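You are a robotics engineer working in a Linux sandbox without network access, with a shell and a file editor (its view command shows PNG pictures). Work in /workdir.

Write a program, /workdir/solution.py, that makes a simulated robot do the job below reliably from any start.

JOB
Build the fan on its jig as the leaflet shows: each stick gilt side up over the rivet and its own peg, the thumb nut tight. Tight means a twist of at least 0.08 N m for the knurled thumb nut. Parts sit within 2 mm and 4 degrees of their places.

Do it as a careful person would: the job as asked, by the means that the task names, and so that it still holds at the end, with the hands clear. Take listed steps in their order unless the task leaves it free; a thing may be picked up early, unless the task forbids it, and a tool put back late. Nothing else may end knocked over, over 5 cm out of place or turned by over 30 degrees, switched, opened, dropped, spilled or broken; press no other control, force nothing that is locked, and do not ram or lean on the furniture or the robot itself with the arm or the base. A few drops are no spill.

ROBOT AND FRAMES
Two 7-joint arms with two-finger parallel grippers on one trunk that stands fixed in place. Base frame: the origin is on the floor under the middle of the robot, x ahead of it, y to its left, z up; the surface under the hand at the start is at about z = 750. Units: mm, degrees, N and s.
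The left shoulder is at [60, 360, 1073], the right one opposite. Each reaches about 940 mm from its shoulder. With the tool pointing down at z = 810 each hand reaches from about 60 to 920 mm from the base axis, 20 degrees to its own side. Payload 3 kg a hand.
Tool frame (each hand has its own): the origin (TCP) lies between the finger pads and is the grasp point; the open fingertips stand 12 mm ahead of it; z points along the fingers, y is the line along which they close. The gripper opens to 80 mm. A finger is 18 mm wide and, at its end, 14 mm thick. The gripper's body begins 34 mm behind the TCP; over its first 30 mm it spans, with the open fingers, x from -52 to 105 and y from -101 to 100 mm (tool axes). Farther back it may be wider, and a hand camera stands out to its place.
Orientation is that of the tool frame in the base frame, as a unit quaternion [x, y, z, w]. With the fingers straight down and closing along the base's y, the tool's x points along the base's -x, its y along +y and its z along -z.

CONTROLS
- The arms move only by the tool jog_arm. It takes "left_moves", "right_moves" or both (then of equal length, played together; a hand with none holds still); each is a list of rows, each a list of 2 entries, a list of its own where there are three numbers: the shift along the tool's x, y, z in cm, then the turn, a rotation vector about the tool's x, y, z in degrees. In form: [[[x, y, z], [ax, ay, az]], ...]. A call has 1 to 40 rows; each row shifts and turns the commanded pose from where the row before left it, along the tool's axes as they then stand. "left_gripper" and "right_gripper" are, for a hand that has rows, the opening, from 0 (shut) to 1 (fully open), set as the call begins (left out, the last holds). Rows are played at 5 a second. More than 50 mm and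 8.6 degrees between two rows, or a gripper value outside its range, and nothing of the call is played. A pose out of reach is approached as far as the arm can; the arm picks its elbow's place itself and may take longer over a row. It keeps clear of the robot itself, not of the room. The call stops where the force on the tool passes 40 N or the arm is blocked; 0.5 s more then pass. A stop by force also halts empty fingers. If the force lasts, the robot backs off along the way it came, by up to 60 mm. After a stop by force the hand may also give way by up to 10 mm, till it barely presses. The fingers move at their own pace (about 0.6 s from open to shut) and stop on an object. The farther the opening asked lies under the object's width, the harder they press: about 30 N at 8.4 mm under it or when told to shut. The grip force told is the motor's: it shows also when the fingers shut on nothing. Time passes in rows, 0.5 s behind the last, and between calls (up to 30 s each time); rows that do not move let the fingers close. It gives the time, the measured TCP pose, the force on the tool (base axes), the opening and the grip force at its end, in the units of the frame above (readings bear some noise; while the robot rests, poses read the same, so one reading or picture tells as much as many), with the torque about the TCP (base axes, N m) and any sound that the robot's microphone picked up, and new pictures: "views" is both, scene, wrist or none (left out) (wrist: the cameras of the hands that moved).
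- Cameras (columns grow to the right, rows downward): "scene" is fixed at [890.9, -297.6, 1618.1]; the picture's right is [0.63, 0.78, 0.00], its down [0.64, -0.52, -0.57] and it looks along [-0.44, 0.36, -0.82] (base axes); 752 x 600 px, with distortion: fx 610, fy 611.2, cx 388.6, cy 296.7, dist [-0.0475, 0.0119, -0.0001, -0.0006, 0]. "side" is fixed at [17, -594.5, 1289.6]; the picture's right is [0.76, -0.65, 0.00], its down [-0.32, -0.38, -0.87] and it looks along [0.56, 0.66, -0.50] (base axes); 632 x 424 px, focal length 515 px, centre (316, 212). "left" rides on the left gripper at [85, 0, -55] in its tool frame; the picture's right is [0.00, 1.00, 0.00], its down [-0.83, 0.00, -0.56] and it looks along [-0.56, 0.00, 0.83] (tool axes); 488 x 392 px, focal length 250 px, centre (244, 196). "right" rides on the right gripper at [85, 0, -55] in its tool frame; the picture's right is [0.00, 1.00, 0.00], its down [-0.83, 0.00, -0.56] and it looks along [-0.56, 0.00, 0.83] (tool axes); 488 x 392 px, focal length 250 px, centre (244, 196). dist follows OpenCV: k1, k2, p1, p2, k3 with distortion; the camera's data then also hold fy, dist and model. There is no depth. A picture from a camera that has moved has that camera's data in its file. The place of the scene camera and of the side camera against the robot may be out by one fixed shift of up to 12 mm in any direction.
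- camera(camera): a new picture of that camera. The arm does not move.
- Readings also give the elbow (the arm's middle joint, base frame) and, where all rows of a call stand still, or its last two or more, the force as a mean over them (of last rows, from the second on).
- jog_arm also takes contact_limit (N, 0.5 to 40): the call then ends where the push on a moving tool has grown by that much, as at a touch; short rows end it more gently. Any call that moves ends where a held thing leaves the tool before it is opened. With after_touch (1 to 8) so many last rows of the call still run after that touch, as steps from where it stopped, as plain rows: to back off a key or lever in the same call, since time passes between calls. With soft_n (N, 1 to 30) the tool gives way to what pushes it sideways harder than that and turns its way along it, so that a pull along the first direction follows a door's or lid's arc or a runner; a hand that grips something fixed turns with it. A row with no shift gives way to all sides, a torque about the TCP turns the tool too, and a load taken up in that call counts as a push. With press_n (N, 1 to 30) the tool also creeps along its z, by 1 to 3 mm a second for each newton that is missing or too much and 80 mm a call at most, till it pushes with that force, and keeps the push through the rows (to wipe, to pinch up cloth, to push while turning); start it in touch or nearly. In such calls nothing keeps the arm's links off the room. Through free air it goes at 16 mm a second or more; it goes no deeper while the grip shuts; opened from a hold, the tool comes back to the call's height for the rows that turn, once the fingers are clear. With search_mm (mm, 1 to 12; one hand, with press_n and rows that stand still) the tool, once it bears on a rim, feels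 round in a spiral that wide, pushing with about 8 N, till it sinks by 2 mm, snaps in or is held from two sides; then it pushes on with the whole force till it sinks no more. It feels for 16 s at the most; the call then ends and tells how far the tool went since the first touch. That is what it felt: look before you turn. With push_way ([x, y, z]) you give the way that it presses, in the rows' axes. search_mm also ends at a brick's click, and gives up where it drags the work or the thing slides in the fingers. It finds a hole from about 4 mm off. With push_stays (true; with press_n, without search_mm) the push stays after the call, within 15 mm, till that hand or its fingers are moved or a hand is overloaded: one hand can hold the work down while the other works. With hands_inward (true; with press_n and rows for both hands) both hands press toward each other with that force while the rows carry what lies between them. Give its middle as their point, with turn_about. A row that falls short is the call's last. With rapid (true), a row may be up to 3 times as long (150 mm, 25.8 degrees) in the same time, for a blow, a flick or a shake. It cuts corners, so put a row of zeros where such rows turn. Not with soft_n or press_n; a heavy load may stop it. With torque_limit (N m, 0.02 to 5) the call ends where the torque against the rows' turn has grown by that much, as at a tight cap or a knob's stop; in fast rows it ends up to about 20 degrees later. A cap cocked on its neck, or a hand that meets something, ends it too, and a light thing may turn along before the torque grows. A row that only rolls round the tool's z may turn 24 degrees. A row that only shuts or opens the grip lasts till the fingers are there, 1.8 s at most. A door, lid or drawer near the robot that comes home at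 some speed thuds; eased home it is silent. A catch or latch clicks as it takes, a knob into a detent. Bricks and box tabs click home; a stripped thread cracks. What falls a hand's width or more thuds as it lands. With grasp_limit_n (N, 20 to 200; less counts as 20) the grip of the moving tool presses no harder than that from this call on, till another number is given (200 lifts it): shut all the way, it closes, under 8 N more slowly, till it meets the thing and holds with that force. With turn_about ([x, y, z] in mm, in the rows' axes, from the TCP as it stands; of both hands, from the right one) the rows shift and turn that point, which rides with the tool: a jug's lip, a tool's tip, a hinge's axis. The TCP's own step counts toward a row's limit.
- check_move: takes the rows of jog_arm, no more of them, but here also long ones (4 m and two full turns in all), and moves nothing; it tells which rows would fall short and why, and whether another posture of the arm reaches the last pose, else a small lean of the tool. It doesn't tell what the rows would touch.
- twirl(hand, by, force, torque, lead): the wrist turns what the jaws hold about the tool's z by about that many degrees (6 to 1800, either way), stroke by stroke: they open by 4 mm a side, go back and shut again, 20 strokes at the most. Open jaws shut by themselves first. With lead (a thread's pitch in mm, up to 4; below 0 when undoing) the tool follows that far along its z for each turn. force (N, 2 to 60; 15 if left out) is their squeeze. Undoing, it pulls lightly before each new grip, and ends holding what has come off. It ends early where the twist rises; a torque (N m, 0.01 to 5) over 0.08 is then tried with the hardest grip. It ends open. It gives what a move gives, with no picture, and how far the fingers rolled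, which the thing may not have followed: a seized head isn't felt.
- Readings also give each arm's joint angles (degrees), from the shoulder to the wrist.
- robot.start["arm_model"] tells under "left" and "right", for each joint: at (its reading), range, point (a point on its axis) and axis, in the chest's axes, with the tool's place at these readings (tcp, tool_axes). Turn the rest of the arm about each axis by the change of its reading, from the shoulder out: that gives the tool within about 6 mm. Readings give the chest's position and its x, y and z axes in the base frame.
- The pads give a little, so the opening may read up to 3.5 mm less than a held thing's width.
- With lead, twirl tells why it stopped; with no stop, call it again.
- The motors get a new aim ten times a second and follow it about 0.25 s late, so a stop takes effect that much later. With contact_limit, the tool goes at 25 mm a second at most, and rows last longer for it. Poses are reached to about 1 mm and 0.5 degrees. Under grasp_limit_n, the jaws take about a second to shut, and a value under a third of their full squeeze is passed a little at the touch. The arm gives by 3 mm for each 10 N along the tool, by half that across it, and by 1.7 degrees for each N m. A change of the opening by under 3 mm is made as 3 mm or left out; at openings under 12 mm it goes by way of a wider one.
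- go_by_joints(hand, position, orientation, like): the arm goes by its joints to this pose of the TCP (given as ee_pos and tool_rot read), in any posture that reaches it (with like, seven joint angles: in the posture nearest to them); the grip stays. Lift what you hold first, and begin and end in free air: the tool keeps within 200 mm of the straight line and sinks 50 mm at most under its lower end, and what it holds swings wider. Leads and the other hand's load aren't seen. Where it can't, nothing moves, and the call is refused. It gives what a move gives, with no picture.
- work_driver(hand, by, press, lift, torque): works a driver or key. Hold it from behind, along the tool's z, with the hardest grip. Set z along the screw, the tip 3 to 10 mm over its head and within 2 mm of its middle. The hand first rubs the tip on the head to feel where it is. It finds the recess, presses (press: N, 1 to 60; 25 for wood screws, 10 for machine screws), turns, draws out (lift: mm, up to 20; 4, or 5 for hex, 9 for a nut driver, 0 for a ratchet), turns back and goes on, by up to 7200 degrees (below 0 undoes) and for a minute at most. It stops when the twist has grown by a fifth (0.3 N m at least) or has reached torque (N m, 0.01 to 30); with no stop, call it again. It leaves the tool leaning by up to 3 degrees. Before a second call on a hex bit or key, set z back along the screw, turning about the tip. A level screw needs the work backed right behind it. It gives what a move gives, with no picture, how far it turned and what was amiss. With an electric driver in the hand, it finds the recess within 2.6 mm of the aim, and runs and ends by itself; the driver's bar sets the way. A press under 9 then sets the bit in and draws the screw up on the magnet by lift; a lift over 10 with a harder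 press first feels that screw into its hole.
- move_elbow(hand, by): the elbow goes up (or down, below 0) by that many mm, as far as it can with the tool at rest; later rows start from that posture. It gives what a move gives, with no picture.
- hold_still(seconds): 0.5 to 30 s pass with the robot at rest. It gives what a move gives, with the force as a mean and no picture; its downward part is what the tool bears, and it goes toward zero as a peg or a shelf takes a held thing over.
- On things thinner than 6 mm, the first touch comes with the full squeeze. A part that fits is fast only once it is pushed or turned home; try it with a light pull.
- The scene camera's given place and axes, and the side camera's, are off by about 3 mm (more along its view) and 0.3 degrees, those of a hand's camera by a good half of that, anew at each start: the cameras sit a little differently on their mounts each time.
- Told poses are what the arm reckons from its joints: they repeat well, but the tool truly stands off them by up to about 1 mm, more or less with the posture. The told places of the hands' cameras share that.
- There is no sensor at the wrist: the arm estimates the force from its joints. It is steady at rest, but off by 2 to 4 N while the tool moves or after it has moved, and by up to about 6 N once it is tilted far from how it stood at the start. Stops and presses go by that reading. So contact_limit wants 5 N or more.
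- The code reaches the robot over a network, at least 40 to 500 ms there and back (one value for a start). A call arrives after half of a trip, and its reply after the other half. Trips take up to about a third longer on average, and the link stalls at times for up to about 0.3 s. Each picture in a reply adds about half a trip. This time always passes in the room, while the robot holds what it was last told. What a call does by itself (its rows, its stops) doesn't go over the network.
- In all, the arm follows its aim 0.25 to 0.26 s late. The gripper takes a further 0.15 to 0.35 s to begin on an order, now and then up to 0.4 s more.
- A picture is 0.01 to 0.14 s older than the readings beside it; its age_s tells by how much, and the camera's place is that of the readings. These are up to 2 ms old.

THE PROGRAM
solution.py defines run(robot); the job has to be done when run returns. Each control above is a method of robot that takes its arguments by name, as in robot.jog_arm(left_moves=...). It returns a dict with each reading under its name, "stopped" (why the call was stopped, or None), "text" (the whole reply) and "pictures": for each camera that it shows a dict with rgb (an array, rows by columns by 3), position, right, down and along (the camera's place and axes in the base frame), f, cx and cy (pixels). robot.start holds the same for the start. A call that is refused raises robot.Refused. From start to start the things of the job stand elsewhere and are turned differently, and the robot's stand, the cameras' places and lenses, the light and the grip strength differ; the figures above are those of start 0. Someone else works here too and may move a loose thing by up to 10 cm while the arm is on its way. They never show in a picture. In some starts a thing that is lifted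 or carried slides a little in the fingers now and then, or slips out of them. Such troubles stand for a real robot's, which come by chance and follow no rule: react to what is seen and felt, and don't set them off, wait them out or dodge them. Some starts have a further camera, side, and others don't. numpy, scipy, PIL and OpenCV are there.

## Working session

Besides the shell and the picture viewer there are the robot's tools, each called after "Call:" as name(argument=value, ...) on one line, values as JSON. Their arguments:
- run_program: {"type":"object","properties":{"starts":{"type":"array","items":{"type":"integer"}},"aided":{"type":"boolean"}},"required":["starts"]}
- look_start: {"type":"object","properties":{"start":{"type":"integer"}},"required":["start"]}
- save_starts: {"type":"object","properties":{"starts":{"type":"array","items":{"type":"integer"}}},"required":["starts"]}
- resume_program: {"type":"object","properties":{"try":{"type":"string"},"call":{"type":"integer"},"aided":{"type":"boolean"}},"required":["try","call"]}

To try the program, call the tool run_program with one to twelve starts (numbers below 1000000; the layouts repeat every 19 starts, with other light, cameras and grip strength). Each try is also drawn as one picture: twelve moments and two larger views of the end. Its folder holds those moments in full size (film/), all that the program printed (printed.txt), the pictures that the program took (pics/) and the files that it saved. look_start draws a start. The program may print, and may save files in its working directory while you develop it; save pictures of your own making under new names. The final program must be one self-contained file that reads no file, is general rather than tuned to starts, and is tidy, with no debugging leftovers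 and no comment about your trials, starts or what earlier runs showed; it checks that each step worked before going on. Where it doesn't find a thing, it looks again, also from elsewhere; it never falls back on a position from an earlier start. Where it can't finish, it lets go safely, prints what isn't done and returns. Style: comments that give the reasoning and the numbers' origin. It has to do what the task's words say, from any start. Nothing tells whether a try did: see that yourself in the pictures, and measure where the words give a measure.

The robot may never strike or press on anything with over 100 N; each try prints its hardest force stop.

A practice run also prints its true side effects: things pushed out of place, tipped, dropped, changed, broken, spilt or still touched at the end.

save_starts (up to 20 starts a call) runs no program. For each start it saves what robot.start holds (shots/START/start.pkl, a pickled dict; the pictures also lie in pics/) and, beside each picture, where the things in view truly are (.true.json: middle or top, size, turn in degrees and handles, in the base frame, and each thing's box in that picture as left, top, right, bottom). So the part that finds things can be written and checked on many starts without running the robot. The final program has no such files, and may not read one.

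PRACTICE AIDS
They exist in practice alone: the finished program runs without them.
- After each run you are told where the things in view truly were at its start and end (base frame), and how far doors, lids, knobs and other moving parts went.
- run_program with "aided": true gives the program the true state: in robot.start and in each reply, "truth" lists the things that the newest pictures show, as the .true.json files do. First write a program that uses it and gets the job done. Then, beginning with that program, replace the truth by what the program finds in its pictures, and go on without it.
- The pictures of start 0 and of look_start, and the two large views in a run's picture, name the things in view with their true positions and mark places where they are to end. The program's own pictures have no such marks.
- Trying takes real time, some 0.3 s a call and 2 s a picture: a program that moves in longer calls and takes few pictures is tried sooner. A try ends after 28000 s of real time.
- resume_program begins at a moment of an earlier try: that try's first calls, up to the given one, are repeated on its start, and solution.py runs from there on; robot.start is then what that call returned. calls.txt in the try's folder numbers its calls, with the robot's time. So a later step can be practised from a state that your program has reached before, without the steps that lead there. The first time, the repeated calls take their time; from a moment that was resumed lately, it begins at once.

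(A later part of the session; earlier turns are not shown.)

Call:
run_program(starts=[90,91,93,94,95,101])

```text
start 90: the program ran to its end; ended at 988 s after 414 calls; force stops 0; side effects: none; picture: runs/050_start90/film.png
truly, at the start (base frame, mm): fan jig middle [493.0, 100.0, 780.0], turned -90.0 degrees; fan rivet middle [332.0, -50.0, 775.0], turned -154.0 degrees; fan guard stick middle [373.0, 397.0, 770.0], turned 90.0 degrees; red fan stick middle [538.0, -196.0, 770.0], turned -90.0 degrees; orange fan stick middle [503.0, 397.0, 770.0], turned 90.0 degrees; yellow fan stick middle [343.0, -196.0, 770.0], turned -90.0 degrees; green fan stick middle [603.0, -196.0, 770.0], turned -90.0 degrees; teal fan stick middle [438.0, 397.0, 770.0], turned 90.0 degrees; blue fan stick middle [408.0, -196.0, 770.0], turned -90.0 degrees; purple fan stick middle [568.0, 397.0, 770.0], turned 90.0 degrees; fan guard stick middle [473.0, -196.0, 770.0], turned -90.0 degrees; knurled thumb nut middle [337.0, 126.0, 766.0], turned -148.0 degrees; fan leaflet middle [777.0, 158.0, 883.0], turned -93.0 degrees; fan kit board middle [468.0, 100.0, 759.0], turned -90.0 degrees
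truly, at the end (base frame, mm): fan jig middle [493.0, 100.0, 780.0], turned -90.0 degrees; fan rivet middle [413.0, 100.0, 789.0], turned -178.0 degrees; fan guard stick middle [458.0, 168.0, 779.0], turned 56.0 degrees; red fan stick middle [473.0, 154.0, 781.0], turned 42.0 degrees; orange fan stick middle [485.0, 138.0, 783.0], turned 28.0 degrees; yellow fan stick middle [492.0, 119.0, 785.0], turned 14.0 degrees; green fan stick middle [494.0, 100.0, 787.0], turned 0.0 degrees; teal fan stick middle [492.0, 80.0, 789.0], turned -14.0 degrees; blue fan stick middle [484.0, 62.0, 791.0], turned -28.0 degrees; purple fan stick middle [473.0, 46.0, 793.0], turned -42.0 degrees; fan guard stick middle [458.0, 33.0, 795.0], turned -56.0 degrees; knurled thumb nut middle [413.0, 100.0, 805.0], turned -166.0 degrees
Looking again: the left hand has lost what it held
The fan is built.

start 91: the program ran to its end; ended at 806 s after 397 calls; force stops 0; side effects: none; picture: runs/050_start91/film.png
truly, at the start (base frame, mm): fan jig middle [493.0, 50.0, 780.0], turned -90.0 degrees; fan rivet middle [329.0, 205.0, 775.0], turned -78.0 degrees; fan guard stick middle [373.0, 347.0, 770.0], turned 90.0 degrees; red fan stick middle [538.0, -246.0, 770.0], turned -90.0 degrees; orange fan stick middle [503.0, 347.0, 770.0], turned 90.0 degrees; yellow fan stick middle [343.0, -246.0, 770.0], turned -90.0 degrees; green fan stick middle [603.0, -246.0, 770.0], turned -90.0 degrees; teal fan stick middle [438.0, 347.0, 770.0], turned 90.0 degrees; blue fan stick middle [408.0, -246.0, 770.0], turned -90.0 degrees; purple fan stick middle [568.0, 347.0, 770.0], turned 90.0 degrees; fan guard stick middle [473.0, -246.0, 770.0], turned -90.0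 degrees; knurled thumb nut middle [289.0, 184.0, 766.0], turned -80.0 degrees; fan leaflet middle [767.0, 71.0, 883.0], turned -90.0 degrees; fan kit board middle [468.0, 50.0, 759.0], turned -90.0 degrees
truly, at the end (base frame, mm): fan jig middle [493.0, 50.0, 780.0], turned -90.0 degrees; fan rivet middle [413.0, 50.0, 789.0], turned -91.0 degrees; fan guard stick middle [458.0, 117.0, 779.0], turned 56.0 degrees; red fan stick middle [474.0, 104.0, 781.0], turned 42.0 degrees; orange fan stick middle [485.0, 89.0, 783.0], turned 28.0 degrees; yellow fan stick middle [492.0, 70.0, 785.0], turned 14.0 degrees; green fan stick middle [495.0, 50.0, 787.0], turned 0.0 degrees; teal fan stick middle [492.0, 30.0, 789.0], turned -14.0 degrees; blue fan stick middle [485.0, 11.0, 791.0], turned -28.0 degrees; purple fan stick middle [474.0, -4.0, 793.0], turned -42.0 degrees; fan guard stick middle [459.0, -18.0, 795.0], turned -56.0 degrees; knurled thumb nut middle [413.0, 50.0, 805.0], turned -94.0 degrees
The fan is built.

start 93: the program ran to its end; ended at 831 s after 383 calls; force stops 0; side effects: none; picture: runs/050_start93/film.png
truly, at the start (base frame, mm): fan jig middle [493.0, 50.0, 780.0], turned -90.0 degrees; fan rivet middle [306.0, 436.0, 775.0], turned 163.0 degrees; fan guard stick middle [373.0, 347.0, 770.0], turned 90.0 degrees; red fan stick middle [538.0, -246.0, 770.0], turned -90.0 degrees; orange fan stick middle [503.0, 347.0, 770.0], turned 90.0 degrees; yellow fan stick middle [343.0, -246.0, 770.0], turned -90.0 degrees; green fan stick middle [603.0, -246.0, 770.0], turned -90.0 degrees; teal fan stick middle [438.0, 347.0, 770.0], turned 90.0 degrees; blue fan stick middle [408.0, -246.0, 770.0],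 turned -90.0 degrees; purple fan stick middle [568.0, 347.0, 770.0], turned 90.0 degrees; fan guard stick middle [473.0, -246.0, 770.0], turned -90.0 degrees; knurled thumb nut middle [308.0, 92.0, 766.0], turned -101.0 degrees; fan kit board middle [468.0, 50.0, 759.0], turned -90.0 degrees; fan leaflet middle [786.0, 104.0, 883.0], turned -90.0 degrees
truly, at the end (base frame, mm): fan jig middle [493.0, 50.0, 780.0], turned -90.0 degrees; fan rivet middle [413.0, 50.0, 789.0], turned -91.0 degrees; fan guard stick middle [458.0, 117.0, 779.0], turned 56.0 degrees; red fan stick middle [473.0, 104.0, 781.0], turned 42.0 degrees; orange fan stick middle [485.0, 88.0, 783.0], turned 28.0 degrees; yellow fan stick middle [492.0, 70.0, 785.0], turned 14.0 degrees; green fan stick middle [495.0, 50.0, 787.0], turned 0.0 degrees; teal fan stick middle [492.0, 30.0, 789.0], turned -14.0 degrees; blue fan stick middle [485.0, 12.0, 791.0], turned -28.0 degrees; purple fan stick middle [474.0, -4.0, 793.0], turned -42.0 degrees; fan guard stick middle [459.0, -18.0, 795.0], turned -56.0 degrees; knurled thumb nut middle [413.0, 50.0, 805.0], turned -102.0 degrees
The fan is built.

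start 94: the program ran to its end; ended at 764 s after 346 calls; force stops 0; side effects: none; picture: runs/050_start94/film.png
truly, at the start (base frame, mm): fan jig middle [493.0, 150.0, 780.0], turned -90.0 degrees; fan rivet middle [302.0, 66.0, 775.0], turned 93.0 degrees; fan guard stick middle [373.0, 447.0, 770.0], turned 90.0 degrees; red fan stick middle [538.0, -146.0, 770.0], turned -90.0 degrees; orange fan stick middle [503.0, 447.0, 770.0], turned 90.0 degrees; yellow fan stick middle [343.0, -146.0, 770.0], turned -90.0 degrees; green fan stick middle [603.0, -146.0, 770.0], turned -90.0 degrees; teal fan stick middle [438.0, 447.0, 770.0], turned 90.0 degrees; blue fan stick middle [408.0, -146.0, 770.0], turned -90.0 degrees; purple fan stick middle [568.0, 447.0, 770.0], turned 90.0 degrees; fan guard stick middle [473.0, -146.0, 770.0], turned -90.0 degrees; knurled thumb nut middle [266.0, -43.0, 757.0], turned 1.0 degrees; fan leaflet middle [785.0, 191.0, 883.0], turned -94.0 degrees; fan kit board middle [468.0, 150.0, 759.0], turned -90.0 degrees
truly, at the end (base frame, mm): fan jig middle [493.0, 150.0, 780.0], turned -90.0 degrees; fan rivet middle [413.0, 150.0, 789.0], turned 90.0 degrees; fan guard stick middle [458.0, 218.0, 779.0], turned 56.0 degrees; red fan stick middle [474.0, 204.0, 781.0], turned 42.0 degrees; orange fan stick middle [485.0, 188.0, 783.0], turned 28.0 degrees; yellow fan stick middle [492.0, 169.0, 785.0], turned 14.0 degrees; green fan stick middle [495.0, 150.0, 787.0], turned 0.0 degrees; teal fan stick middle [492.0, 130.0, 789.0], turned -14.0 degrees; blue fan stick middle [485.0, 111.0, 791.0], turned -28.0 degrees; purple fan stick middle [474.0, 95.0, 793.0], turned -42.0 degrees; fan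 guard stick middle [459.0, 82.0, 795.0], turned -56.0 degrees; knurled thumb nut middle [413.0, 150.0, 805.0], turned -68.0 degrees
The fan is built.

start 95: the program ran to its end; ended at 738 s after 364 calls; force stops 0; side effects: none; picture: runs/050_start95/film.png
truly, at the start (base frame, mm): fan jig middle [493.0, 100.0, 780.0], turned -90.0 degrees; fan rivet middle [336.0, 104.0, 775.0], turned -54.0 degrees; fan guard stick middle [373.0, 397.0, 770.0], turned 90.0 degrees; red fan stick middle [538.0, -196.0, 770.0], turned -90.0 degrees; orange fan stick middle [503.0, 397.0, 770.0], turned 90.0 degrees; yellow fan stick middle [343.0, -196.0, 770.0], turned -90.0 degrees; green fan stick middle [603.0, -196.0, 770.0], turned -90.0 degrees; teal fan stick middle [438.0, 397.0, 770.0], turned 90.0 degrees; blue fan stick middle [408.0, -196.0, 770.0], turned -90.0 degrees; purple fan stick middle [568.0, 397.0, 770.0], turned 90.0 degrees; fan guard stick middle [473.0, -196.0, 770.0], turned -90.0 degrees; knurled thumb nut middle [326.0, 275.0, 766.0], turned 4.0 degrees; fan kit board middle [468.0, 100.0, 759.0], turned -90.0 degrees; fan leaflet middle [766.0, 93.0, 883.0], turned -89.0 degrees
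truly, at the end (base frame, mm): fan jig middle [493.0, 100.0, 780.0], turned -90.0 degrees; fan rivet middle [413.0, 100.0, 789.0], turned -91.0 degrees; fan guard stick middle [458.0, 168.0, 779.0], turned 56.0 degrees; red fan stick middle [474.0, 154.0, 781.0], turned 42.0 degrees; orange fan stick middle [485.0, 138.0, 783.0], turned 28.0 degrees; yellow fan stick middle [492.0, 120.0, 785.0], turned 14.0 degrees; green fan stick middle [495.0, 100.0, 787.0], turned 0.0 degrees; teal fan stick middle [492.0, 81.0, 789.0], turned -14.0 degrees; blue fan stick middle [485.0, 62.0, 791.0], turned -28.0 degrees; purple fan stick middle [474.0, 46.0, 793.0], turned -42.0 degrees; fan guard stick middle [459.0, 33.0, 795.0], turned -56.0 degrees; knurled thumb nut middle [413.0, 100.0, 805.0], turned -7.0 degrees
The fan is built.

start 101: the program ran to its end; ended at 975 s after 367 calls; force stops 0; side effects: none; picture: runs/050_start101/film.png
truly, at the start (base frame, mm): fan jig middle [525.0, 103.0, 780.0], turned 9.0 degrees; fan rivet middle [426.0, 351.0, 775.0], turned 125.0 degrees; fan guard stick middle [473.0, 347.0, 770.0], turned 90.0 degrees; red fan stick middle [638.0, -246.0, 770.0], turned -90.0 degrees; orange fan stick middle [603.0, 347.0, 770.0], turned 90.0 degrees; yellow fan stick middle [443.0, -246.0, 770.0], turned -90.0 degrees; green fan stick middle [703.0, -246.0, 770.0], turned -90.0 degrees; teal fan stick middle [538.0, 347.0, 770.0], turned 90.0 degrees; blue fan stick middle [508.0, -246.0, 770.0], turned -90.0 degrees; purple fan stick middle [668.0, 347.0, 770.0], turned 90.0 degrees; fan guard stick middle [573.0, -246.0, 770.0], turned -90.0 degrees; knurled thumb nut middle [365.0, -275.0, 757.0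], turned 134.0 degrees; fan leaflet middle [874.0, 104.0, 883.0], turned -90.0 degrees; fan kit board middle [568.0, 50.0, 759.0], turned -90.0 degrees
truly, at the end (base frame, mm): fan jig middle [525.0, 103.0, 780.0], turned 8.0 degrees; fan rivet middle [537.0, 24.0, 789.0], turned 97.0 degrees; fan guard stick middle [464.0, 58.0, 779.0], turned 155.0 degrees; red fan stick middle [474.0, 75.0, 781.0], turned 141.0 degrees; orange fan stick middle [489.0, 89.0, 783.0], turned 127.0 degrees; yellow fan stick middle [506.0, 99.0, 785.0], turned 113.0 degrees; green fan stick middle [525.0, 104.0, 787.0], turned 99.0 degrees; teal fan stick middle [545.0, 105.0, 789.0], turned 84.0 degrees; blue fan stick middle [565.0, 100.0, 791.0], turned 70.0 degrees; purple fan stick middle [582.0, 91.0, 793.0], turned 56.0 degrees; fan guard stick middle [597.0, 79.0, 795.0], turned 42.0 degrees; knurled thumb nut middle [537.0, 24.0, 805.0], turned -147.0 degrees; label roll middle [370.0, 820.0, 925.0], turned 90.0 degrees
The fan is built.
```

```bash
cd /workdir; for r in 90 91 93 94 95 101; do ls runs/050_start$r/pics | grep png | tail -1; done; python3 - <<'EOF'
import cv2,glob,numpy as np
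ims=[]
for r in (90,91,93,94,95,101):
    f=sorted(glob.glob(f'/workdir/runs/050_start{r}/pics/*.png'))[-1]
    im=cv2.imread(f); cv2.putText(im,str(r),(5,20),0,0.7,(0,255,255),2); ims.append(im)
cv2.imwrite('/tmp/m.png',np.vstack([np.hstack(ims[:3]),np.hstack(ims[3:])]))
EOF
```

```text
460_left.png
443_right.png
429_left.png
390_right.png
408_right.png
417_right.png
```

View /tmp/m.png

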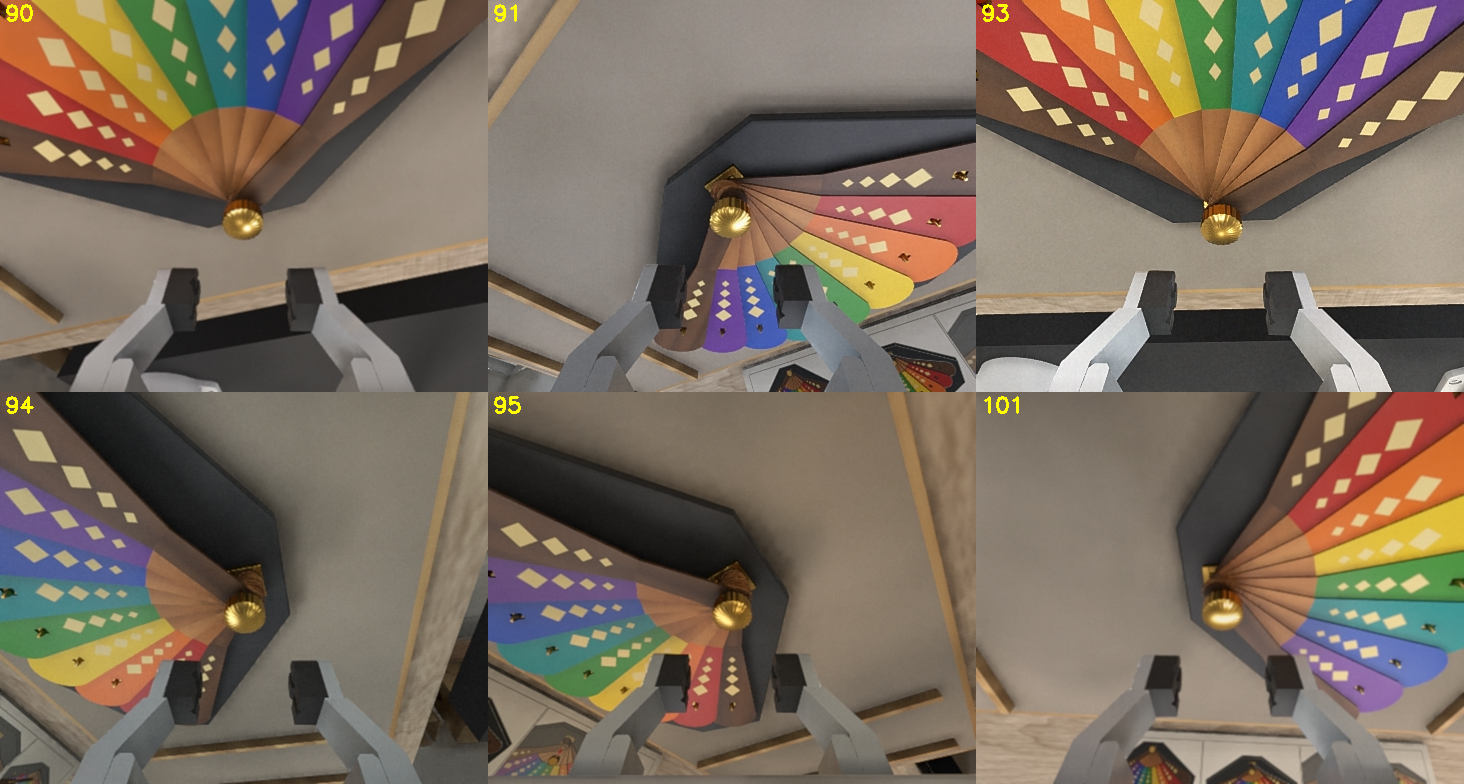

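Call:
run_program(starts=[96,97,98,99,102,103,106,107,111])

```text
start 96: the program ran to its end; ended at 900 s after 449 calls; force stops 0; side effects: none; picture: runs/051_start96/film.png
truly, at the start (base frame, mm): fan jig middle [493.0, 50.0, 780.0], turned -90.0 degrees; fan rivet middle [308.0, 286.0, 775.0], turned -58.0 degrees; fan guard stick middle [373.0, 347.0, 770.0], turned 90.0 degrees; red fan stick middle [538.0, -246.0, 770.0], turned -90.0 degrees; orange fan stick middle [503.0, 347.0, 770.0], turned 90.0 degrees; yellow fan stick middle [343.0, -246.0, 770.0], turned -90.0 degrees; green fan stick middle [603.0, -246.0, 770.0], turned -90.0 degrees; teal fan stick middle [438.0, 347.0, 770.0], turned 90.0 degrees; blue fan stick middle [408.0, -246.0, 770.0], turned -90.0 degrees; purple fan stick middle [568.0, 347.0, 770.0], turned 90.0 degrees; fan guard stick middle [473.0, -246.0, 770.0], turned -90.0 degrees; knurled thumb nut middle [626.0, -74.0, 766.0], turned 148.0 degrees; fan kit board middle [468.0, 50.0, 759.0], turned -90.0 degrees; fan leaflet middle [789.0, -4.0, 883.0], turned -96.0 degrees
truly, at the end (base frame, mm): fan jig middle [493.0, 50.0, 780.0], turned -90.0 degrees; fan rivet middle [413.0, 50.0, 789.0], turned -91.0 degrees; fan guard stick middle [459.0, 118.0, 779.0], turned 56.0 degrees; red fan stick middle [474.0, 105.0, 781.0], turned 42.0 degrees; orange fan stick middle [486.0, 89.0, 783.0], turned 28.0 degrees; yellow fan stick middle [493.0, 71.0, 785.0], turned 14.0 degrees; green fan stick middle [495.0, 50.0, 787.0], turned 0.0 degrees; teal fan stick middle [492.0, 30.0, 789.0], turned -14.0 degrees; blue fan stick middle [485.0, 12.0, 791.0], turned -28.0 degrees; purple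 fan stick middle [474.0, -4.0, 793.0], turned -42.0 degrees; fan guard stick middle [459.0, -17.0, 795.0], turned -56.0 degrees; knurled thumb nut middle [413.0, 50.0, 805.0], turned -113.0 degrees
Looking again: the right hand was stopped in row 4 (right hand): the held thing left the tool; the commanded pose is now the measured one
Looking again: the stick sits badly in the fingers
The fan is built.

start 97: the program ran to its end; ended at 896 s after 439 calls; force stops 0; side effects: none; picture: runs/051_start97/film.png
truly, at the start (base frame, mm): fan jig middle [493.0, 50.0, 780.0], turned -90.0 degrees; fan rivet middle [361.0, -35.0, 775.0], turned -177.0 degrees; fan guard stick middle [373.0, 347.0, 770.0], turned 90.0 degrees; red fan stick middle [538.0, -246.0, 770.0], turned -90.0 degrees; orange fan stick middle [503.0, 347.0, 770.0], turned 90.0 degrees; yellow fan stick middle [343.0, -246.0, 770.0], turned -90.0 degrees; green fan stick middle [603.0, -246.0, 770.0], turned -90.0 degrees; teal fan stick middle [438.0, 347.0, 770.0], turned 90.0 degrees; blue fan stick middle [408.0, -246.0, 770.0], turned -90.0 degrees; purple fan stick middle [568.0, 347.0, 770.0], turned 90.0 degrees; fan guard stick middle [473.0, -246.0, 770.0], turned -90.0 degrees; knurled thumb nut middle [267.0, 252.0, 757.0], turned 113.0 degrees; fan kit board middle [468.0, 50.0, 759.0], turned -90.0 degrees; fan leaflet middle [779.0, 34.0, 883.0], turned -86.0 degrees
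truly, at the end (base frame, mm): fan jig middle [493.0, 50.0, 780.0], turned -90.0 degrees; fan rivet middle [413.0, 50.0, 789.0], turned 179.0 degrees; fan guard stick middle [458.0, 117.0, 779.0], turned 56.0 degrees; red fan stick middle [474.0, 104.0, 781.0], turned 42.0 degrees; orange fan stick middle [485.0, 88.0, 783.0], turned 28.0 degrees; yellow fan stick middle [492.0, 70.0, 785.0], turned 14.0 degrees; green fan stick middle [495.0, 50.0, 787.0], turned 0.0 degrees; teal fan stick middle [492.0, 30.0, 789.0], turned -14.0 degrees; blue fan stick middle [485.0, 11.0, 791.0], turned -28.0 degrees; purple fan stick middle [474.0, -5.0, 793.0], turned -42.0 degrees; fan guard stick middle [459.0, -18.0, 795.0], turned -56.0 degrees; knurled thumb nut middle [413.0, 50.0, 805.0], turned 42.0 degrees
Looking again: the stick sits badly in the fingers
The fan is built.

start 98: the program ran to its end; ended at 779 s after 353 calls; force stops 0; side effects: none; picture: runs/051_start98/film.png
truly, at the start (base frame, mm): fan jig middle [493.0, 50.0, 780.0], turned -90.0 degrees; fan rivet middle [350.0, 96.0, 775.0], turned -46.0 degrees; fan guard stick middle [373.0, 347.0, 770.0], turned 90.0 degrees; red fan stick middle [538.0, -246.0, 770.0], turned -90.0 degrees; orange fan stick middle [503.0, 347.0, 770.0], turned 90.0 degrees; yellow fan stick middle [343.0, -246.0, 770.0], turned -90.0 degrees; green fan stick middle [603.0, -246.0, 770.0], turned -90.0 degrees; teal fan stick middle [438.0, 347.0, 770.0], turned 90.0 degrees; blue fan stick middle [408.0, -246.0, 770.0], turned -90.0 degrees; purple fan stick middle [568.0, 347.0, 770.0], turned 90.0 degrees; fan guard stick middle [473.0, -246.0, 770.0], turned -90.0 degrees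; knurled thumb nut middle [321.0, 207.0, 766.0], turned 154.0 degrees; fan leaflet middle [782.0, 14.0, 883.0], turned -93.0 degrees; fan kit board middle [468.0, 50.0, 759.0], turned -90.0 degrees
truly, at the end (base frame, mm): fan jig middle [493.0, 50.0, 780.0], turned -90.0 degrees; fan rivet middle [413.0, 50.0, 789.0], turned -1.0 degrees; fan guard stick middle [458.0, 118.0, 779.0], turned 56.0 degrees; red fan stick middle [473.0, 104.0, 781.0], turned 42.0 degrees; orange fan stick middle [485.0, 89.0, 783.0], turned 28.0 degrees; yellow fan stick middle [492.0, 69.0, 785.0], turned 14.0 degrees; green fan stick middle [494.0, 50.0, 787.0], turned 0.0 degrees; teal fan stick middle [492.0, 30.0, 789.0], turned -14.0 degrees; blue fan stick middle [485.0, 12.0, 791.0], turned -28.0 degrees; purple fan stick middle [473.0, -5.0, 793.0], turned -42.0 degrees; fan guard stick middle [458.0, -18.0, 795.0], turned -56.0 degrees; knurled thumb nut middle [413.0, 50.0, 805.0], turned 153.0 degrees
The fan is built.

start 99: the program ran to its end; ended at 818 s after 345 calls; force stops 0; side effects: none; picture: runs/051_start99/film.png
truly, at the start (base frame, mm): fan jig middle [493.0, 100.0, 780.0], turned -90.0 degrees; fan rivet middle [294.0, 210.0, 775.0], turned 16.0 degrees; fan guard stick middle [373.0, 397.0, 770.0], turned 90.0 degrees; red fan stick middle [538.0, -196.0, 770.0], turned -90.0 degrees; orange fan stick middle [503.0, 397.0, 770.0], turned 90.0 degrees; yellow fan stick middle [343.0, -196.0, 770.0], turned -90.0 degrees; green fan stick middle [603.0, -196.0, 770.0], turned -90.0 degrees; teal fan stick middle [438.0, 397.0, 770.0], turned 90.0 degrees; blue fan stick middle [408.0, -196.0, 770.0], turned -90.0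 degrees; purple fan stick middle [568.0, 397.0, 770.0], turned 90.0 degrees; fan guard stick middle [473.0, -196.0, 770.0], turned -90.0 degrees; knurled thumb nut middle [308.0, 252.0, 766.0], turned 75.0 degrees; fan kit board middle [468.0, 100.0, 759.0], turned -90.0 degrees; fan leaflet middle [792.0, 51.0, 883.0], turned -94.0 degrees
truly, at the end (base frame, mm): fan jig middle [493.0, 100.0, 780.0], turned -90.0 degrees; fan rivet middle [413.0, 100.0, 789.0], turned 0.0 degrees; fan guard stick middle [458.0, 168.0, 779.0], turned 56.0 degrees; red fan stick middle [474.0, 154.0, 781.0], turned 42.0 degrees; orange fan stick middle [485.0, 138.0, 783.0], turned 28.0 degrees; yellow fan stick middle [492.0, 120.0, 785.0], turned 14.0 degrees; green fan stick middle [495.0, 100.0, 787.0], turned 0.0 degrees; teal fan stick middle [492.0, 80.0, 789.0], turned -14.0 degrees; blue fan stick middle [485.0, 62.0, 791.0], turned -28.0 degrees; purple fan stick middle [473.0, 45.0, 793.0], turned -42.0 degrees; fan guard stick middle [458.0, 32.0, 795.0], turned -56.0 degrees; knurled thumb nut middle [413.0, 100.0, 805.0], turned 66.0 degrees
The fan is built.

start 102: the program ran to its end; ended at 919 s after 447 calls; force stops 0; side effects: none; picture: runs/051_start102/film.png
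truly, at the start (base frame, mm): fan jig middle [493.0, 50.0, 780.0], turned -90.0 degrees; fan rivet middle [293.0, 375.0, 775.0], turned -58.0 degrees; fan guard stick middle [373.0, 347.0, 770.0], turned 90.0 degrees; red fan stick middle [538.0, -246.0, 770.0], turned -90.0 degrees; orange fan stick middle [503.0, 347.0, 770.0], turned 90.0 degrees; yellow fan stick middle [343.0, -246.0, 770.0], turned -90.0 degrees; green fan stick middle [603.0, -246.0, 770.0], turned -90.0 degrees; teal fan stick middle [438.0, 347.0, 770.0], turned 90.0 degrees; blue fan stick middle [408.0, -246.0, 770.0], turned -90.0 degrees; purple fan stick middle [568.0, 347.0, 770.0], turned 90.0 degrees; fan guard stick middle [473.0, -246.0, 770.0], turned -90.0 degrees; knurled thumb nut middle [278.0, 57.0, 757.0], turned -111.0 degrees; fan kit board middle [468.0, 50.0, 759.0], turned -90.0 degrees; fan leaflet middle [788.0, 52.0, 883.0], turned -89.0 degrees
truly, at the end (base frame, mm): fan jig middle [493.0, 50.0, 780.0], turned -90.0 degrees; fan rivet middle [413.0, 50.0, 789.0], turned -91.0 degrees; fan guard stick middle [458.0, 118.0, 779.0], turned 56.0 degrees; red fan stick middle [474.0, 104.0, 781.0], turned 42.0 degrees; orange fan stick middle [485.0, 88.0, 783.0], turned 28.0 degrees; yellow fan stick middle [492.0, 70.0, 785.0], turned 14.0 degrees; green fan stick middle [494.0, 50.0, 787.0], turned 0.0 degrees; teal fan stick middle [492.0, 31.0, 789.0], turned -14.0 degrees; blue fan stick middle [485.0, 12.0, 791.0], turned -28.0 degrees; purple fan stick middle [473.0, -5.0, 793.0], turned -42.0 degrees; fan guard stick middle [459.0, -18.0, 795.0], turned -56.0 degrees; knurled thumb nut middle [413.0, 50.0, 805.0], turned -101.0 degrees
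Looking again: the left hand was stopped in row 6 (left hand): the held thing left the tool; the commanded pose is now the measured one
The fan is built.

start 103: the program ran to its end; ended at 792 s after 395 calls; force stops 0; side effects: none; picture: runs/051_start103/film.png
truly, at the start (base frame, mm): fan jig middle [543.0, 100.0, 780.0], turned -90.0 degrees; fan rivet middle [347.0, 225.0, 775.0], turned -90.0 degrees; fan guard stick middle [423.0, 397.0, 770.0], turned 90.0 degrees; red fan stick middle [588.0, -196.0, 770.0], turned -90.0 degrees; orange fan stick middle [553.0, 397.0, 770.0], turned 90.0 degrees; yellow fan stick middle [393.0, -196.0, 770.0], turned -90.0 degrees; green fan stick middle [653.0, -196.0, 770.0], turned -90.0 degrees; teal fan stick middle [488.0, 397.0, 770.0], turned 90.0 degrees; blue fan stick middle [458.0, -196.0, 770.0], turned -90.0 degrees; purple fan stick middle [618.0, 397.0, 770.0], turned 90.0 degrees; fan guard stick middle [523.0, -196.0, 770.0], turned -90.0 degrees; knurled thumb nut middle [326.0, 133.0, 760.0], turned 74.0 degrees; fan kit board middle [518.0, 100.0, 759.0], turned -90.0 degrees; fan leaflet middle [824.0, 89.0, 883.0], turned -93.0 degrees
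truly, at the end (base frame, mm): fan jig middle [543.0, 100.0, 780.0], turned -90.0 degrees; fan rivet middle [463.0, 100.0, 789.0], turned -91.0 degrees; fan guard stick middle [508.0, 168.0, 779.0], turned 56.0 degrees; red fan stick middle [524.0, 154.0, 781.0], turned 42.0 degrees; orange fan stick middle [535.0, 138.0, 783.0], turned 28.0 degrees; yellow fan stick middle [542.0, 120.0, 785.0], turned 14.0 degrees; green fan stick middle [545.0, 100.0, 787.0], turned 0.0 degrees; teal fan stick middle [542.0, 80.0, 789.0], turned -14.0 degrees; blue fan stick middle [535.0, 62.0, 791.0], turned -28.0 degrees; purple fan stick middle [524.0, 45.0, 793.0], turned -42.0 degrees; fan guard stick middle [509.0, 33.0, 795.0], turned -56.0 degrees; knurled thumb nut middle [463.0, 100.0, 805.0], turned -103.0 degrees; label roll middle [320.0, 870.0, 925.0], turned 90.0 degrees
Looking again: the nut is not to be seen
The fan is built.

start 106: the program ran to its end; ended at 779 s after 363 calls; force stops 0; side effects: none; picture: runs/051_start106/film.png
truly, at the start (base frame, mm): fan jig middle [543.0, 100.0, 780.0], turned -90.0 degrees; fan rivet middle [379.0, 437.0, 775.0], turned -174.0 degrees; fan guard stick middle [423.0, 397.0, 770.0], turned 90.0 degrees; red fan stick middle [588.0, -196.0, 770.0], turned -90.0 degrees; orange fan stick middle [553.0, 397.0, 770.0], turned 90.0 degrees; yellow fan stick middle [393.0, -196.0, 770.0], turned -90.0 degrees; green fan stick middle [653.0, -196.0, 770.0], turned -90.0 degrees; teal fan stick middle [488.0, 397.0, 770.0], turned 90.0 degrees; blue fan stick middle [458.0, -196.0, 770.0], turned -90.0 degrees; purple fan stick middle [618.0, 397.0, 770.0], turned 90.0 degrees; fan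 guard stick middle [523.0, -196.0, 770.0], turned -90.0 degrees; knurled thumb nut middle [318.0, 18.0, 757.0], turned 120.0 degrees; fan kit board middle [518.0, 100.0, 759.0], turned -90.0 degrees; fan leaflet middle [819.0, 84.0, 883.0], turned -92.0 degrees
truly, at the end (base frame, mm): fan jig middle [543.0, 100.0, 780.0], turned -90.0 degrees; fan rivet middle [463.0, 100.0, 789.0], turned 89.0 degrees; fan guard stick middle [508.0, 168.0, 779.0], turned 56.0 degrees; red fan stick middle [524.0, 154.0, 781.0], turned 42.0 degrees; orange fan stick middle [535.0, 139.0, 783.0], turned 28.0 degrees; yellow fan stick middle [542.0, 120.0, 785.0], turned 14.0 degrees; green fan stick middle [544.0, 100.0, 787.0], turned 0.0 degrees; teal fan stick middle [542.0, 80.0, 789.0], turned -14.0 degrees; blue fan stick middle [535.0, 61.0, 791.0], turned -28.0 degrees; purple fan stick middle [524.0, 45.0, 793.0], turned -42.0 degrees; fan guard stick middle [509.0, 32.0, 795.0], turned -56.0 degrees; knurled thumb nut middle [463.0, 100.0, 805.0], turned -152.0 degrees
The fan is built.

start 107: the program ran to its end; ended at 924 s after 387 calls; force stops 0; side effects: none; picture: runs/051_start107/film.png
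truly, at the start (base frame, mm): fan jig middle [474.0, 52.0, 780.0], turned -17.0 degrees; fan rivet middle [274.0, -166.0, 766.0], turned -81.0 degrees; fan guard stick middle [373.0, 347.0, 770.0], turned 90.0 degrees; red fan stick middle [538.0, -247.0, 770.0], turned -90.0 degrees; orange fan stick middle [503.0, 347.0, 770.0], turned 90.0 degrees; yellow fan stick middle [343.0, -247.0, 770.0], turned -90.0 degrees; green fan stick middle [603.0, -247.0, 770.0], turned -90.0 degrees; teal fan stick middle [438.0, 347.0, 770.0], turned 90.0 degrees; blue fan stick middle [408.0, -247.0, 770.0], turned -90.0 degrees; purple fan stick middle [568.0, 347.0, 770.0], turned 90.0 degrees; fan guard stick middle [473.0, -247.0, 770.0], turned -90.0 degrees; knurled thumb nut middle [257.0, -131.0, 757.0], turned -104.0 degrees; fan leaflet middle [781.0, -20.0, 883.0], turned -91.0 degrees; fan kit board middle [468.0, 50.0, 759.0], turned -90.0 degrees
truly, at the end (base frame, mm): fan jig middle [475.0, 52.0, 780.0], turned -17.0 degrees; fan rivet middle [451.0, -25.0, 789.0], turned -18.0 degrees; fan guard stick middle [400.0, 38.0, 779.0], turned 129.0 degrees; red fan stick middle [417.0, 49.0, 781.0], turned 115.0 degrees; orange fan stick middle [435.0, 55.0, 783.0], turned 101.0 degrees; yellow fan stick middle [456.0, 56.0, 785.0], turned 87.0 degrees; green fan stick middle [475.0, 53.0, 787.0], turned 73.0 degrees; teal fan stick middle [493.0, 45.0, 789.0], turned 59.0 degrees; blue fan stick middle [509.0, 32.0, 791.0], turned 45.0 degrees; purple fan stick middle [521.0, 17.0, 793.0], turned 31.0 degrees; fan guard stick middle [529.0, -1.0, 795.0], turned 17.0 degrees; knurled thumb nut middle [451.0, -25.0, 805.0], turned 111.0 degrees
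The fan is built.

start 111: the program ran to its end; ended at 826 s after 370 calls; force stops 0; side effects: none; picture: runs/051_start111/film.png
truly, at the start (base frame, mm): fan jig middle [461.0, -12.0, 780.0], turned 0.0 degrees; fan rivet middle [350.0, 168.0, 775.0], turned 152.0 degrees; fan guard stick middle [373.0, 347.0, 770.0], turned 90.0 degrees; red fan stick middle [538.0, -246.0, 770.0], turned -90.0 degrees; orange fan stick middle [503.0, 347.0, 770.0], turned 90.0 degrees; yellow fan stick middle [343.0, -246.0, 770.0], turned -90.0 degrees; green fan stick middle [603.0, -246.0, 770.0], turned -90.0 degrees; teal fan stick middle [438.0, 347.0, 770.0], turned 90.0 degrees; blue fan stick middle [408.0, -246.0, 770.0], turned -90.0 degrees; purple fan stick middle [568.0, 347.0, 770.0], turned 90.0 degrees; fan guard stick middle [473.0, -246.0, 770.0], turned -90.0 degrees; knurled thumb nut middle [307.0, 163.0, 766.0], turned -23.0 degrees; fan leaflet middle [783.0, 91.0, 883.0], turned -85.0 degrees; fan kit board middle [468.0, 50.0, 759.0], turned -90.0 degrees
truly, at the end (base frame, mm): fan jig middle [461.0, -12.0, 780.0], turned 0.0 degrees; fan rivet middle [461.0, -92.0, 789.0], turned 179.0 degrees; fan guard stick middle [394.0, -46.0, 779.0], turned 146.0 degrees; red fan stick middle [406.0, -31.0, 781.0], turned 132.0 degrees; orange fan stick middle [423.0, -20.0, 783.0], turned 118.0 degrees; yellow fan stick middle [441.0, -13.0, 785.0], turned 103.0 degrees; green fan stick middle [461.0, -11.0, 787.0], turned 89.0 degrees; teal fan stick middle [481.0, -13.0, 789.0], turned 75.0 degrees; blue fan stick middle [499.0, -20.0, 791.0], turned 62.0 degrees; purple fan stick middle [516.0, -32.0, 793.0],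 turned 48.0 degrees; fan guard stick middle [528.0, -46.0, 795.0], turned 34.0 degrees; knurled thumb nut middle [461.0, -92.0, 805.0], turned -44.0 degrees
The fan is built.
```

```bash
cd /workdir; cat > dev/last.py <<'EOF'
import cv2,glob,sys,numpy as np
ims=[]
for d in sorted(glob.glob(f'/workdir/runs/{int(sys.argv[1]):03d}_*')):
    f=sorted(glob.glob(d+'/pics/*.png'))[-1]
    im=cv2.resize(cv2.imread(f),None,fx=0.7,fy=0.7,interpolation=cv2.INTER_AREA); cv2.putText(im,d.split('start')[1],(5,20),0,0.7,(0,255,255),2); ims.append(im)
c=3 if len(ims)<=9 else 4
while len(ims)%c: ims.append(0*ims[0])
cv2.imwrite('/tmp/m.png',np.vstack([np.hstack(ims[i:i+c]) for i in range(0,len(ims),c)]))
EOF
python3 dev/last.py 51; grep -c twirl runs/05[01]*/calls.txt | tr '\n' ' '
```

```text
runs/050_start101/calls.txt:4 runs/050_start90/calls.txt:5 runs/050_start91/calls.txt:4 runs/050_start93/calls.txt:4 runs/050_start94/calls.txt:4 runs/050_start95/calls.txt:4 runs/051_start102/calls.txt:4 runs/051_start103/calls.txt:4 runs/051_start106/calls.txt:5 runs/051_start107/calls.txt:4 runs/051_start111/calls.txt:4 runs/051_start96/calls.txt:4 runs/051_start97/calls.txt:4 runs/051_start98/calls.txt:4 runs/051_start99/calls.txt:4 
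```

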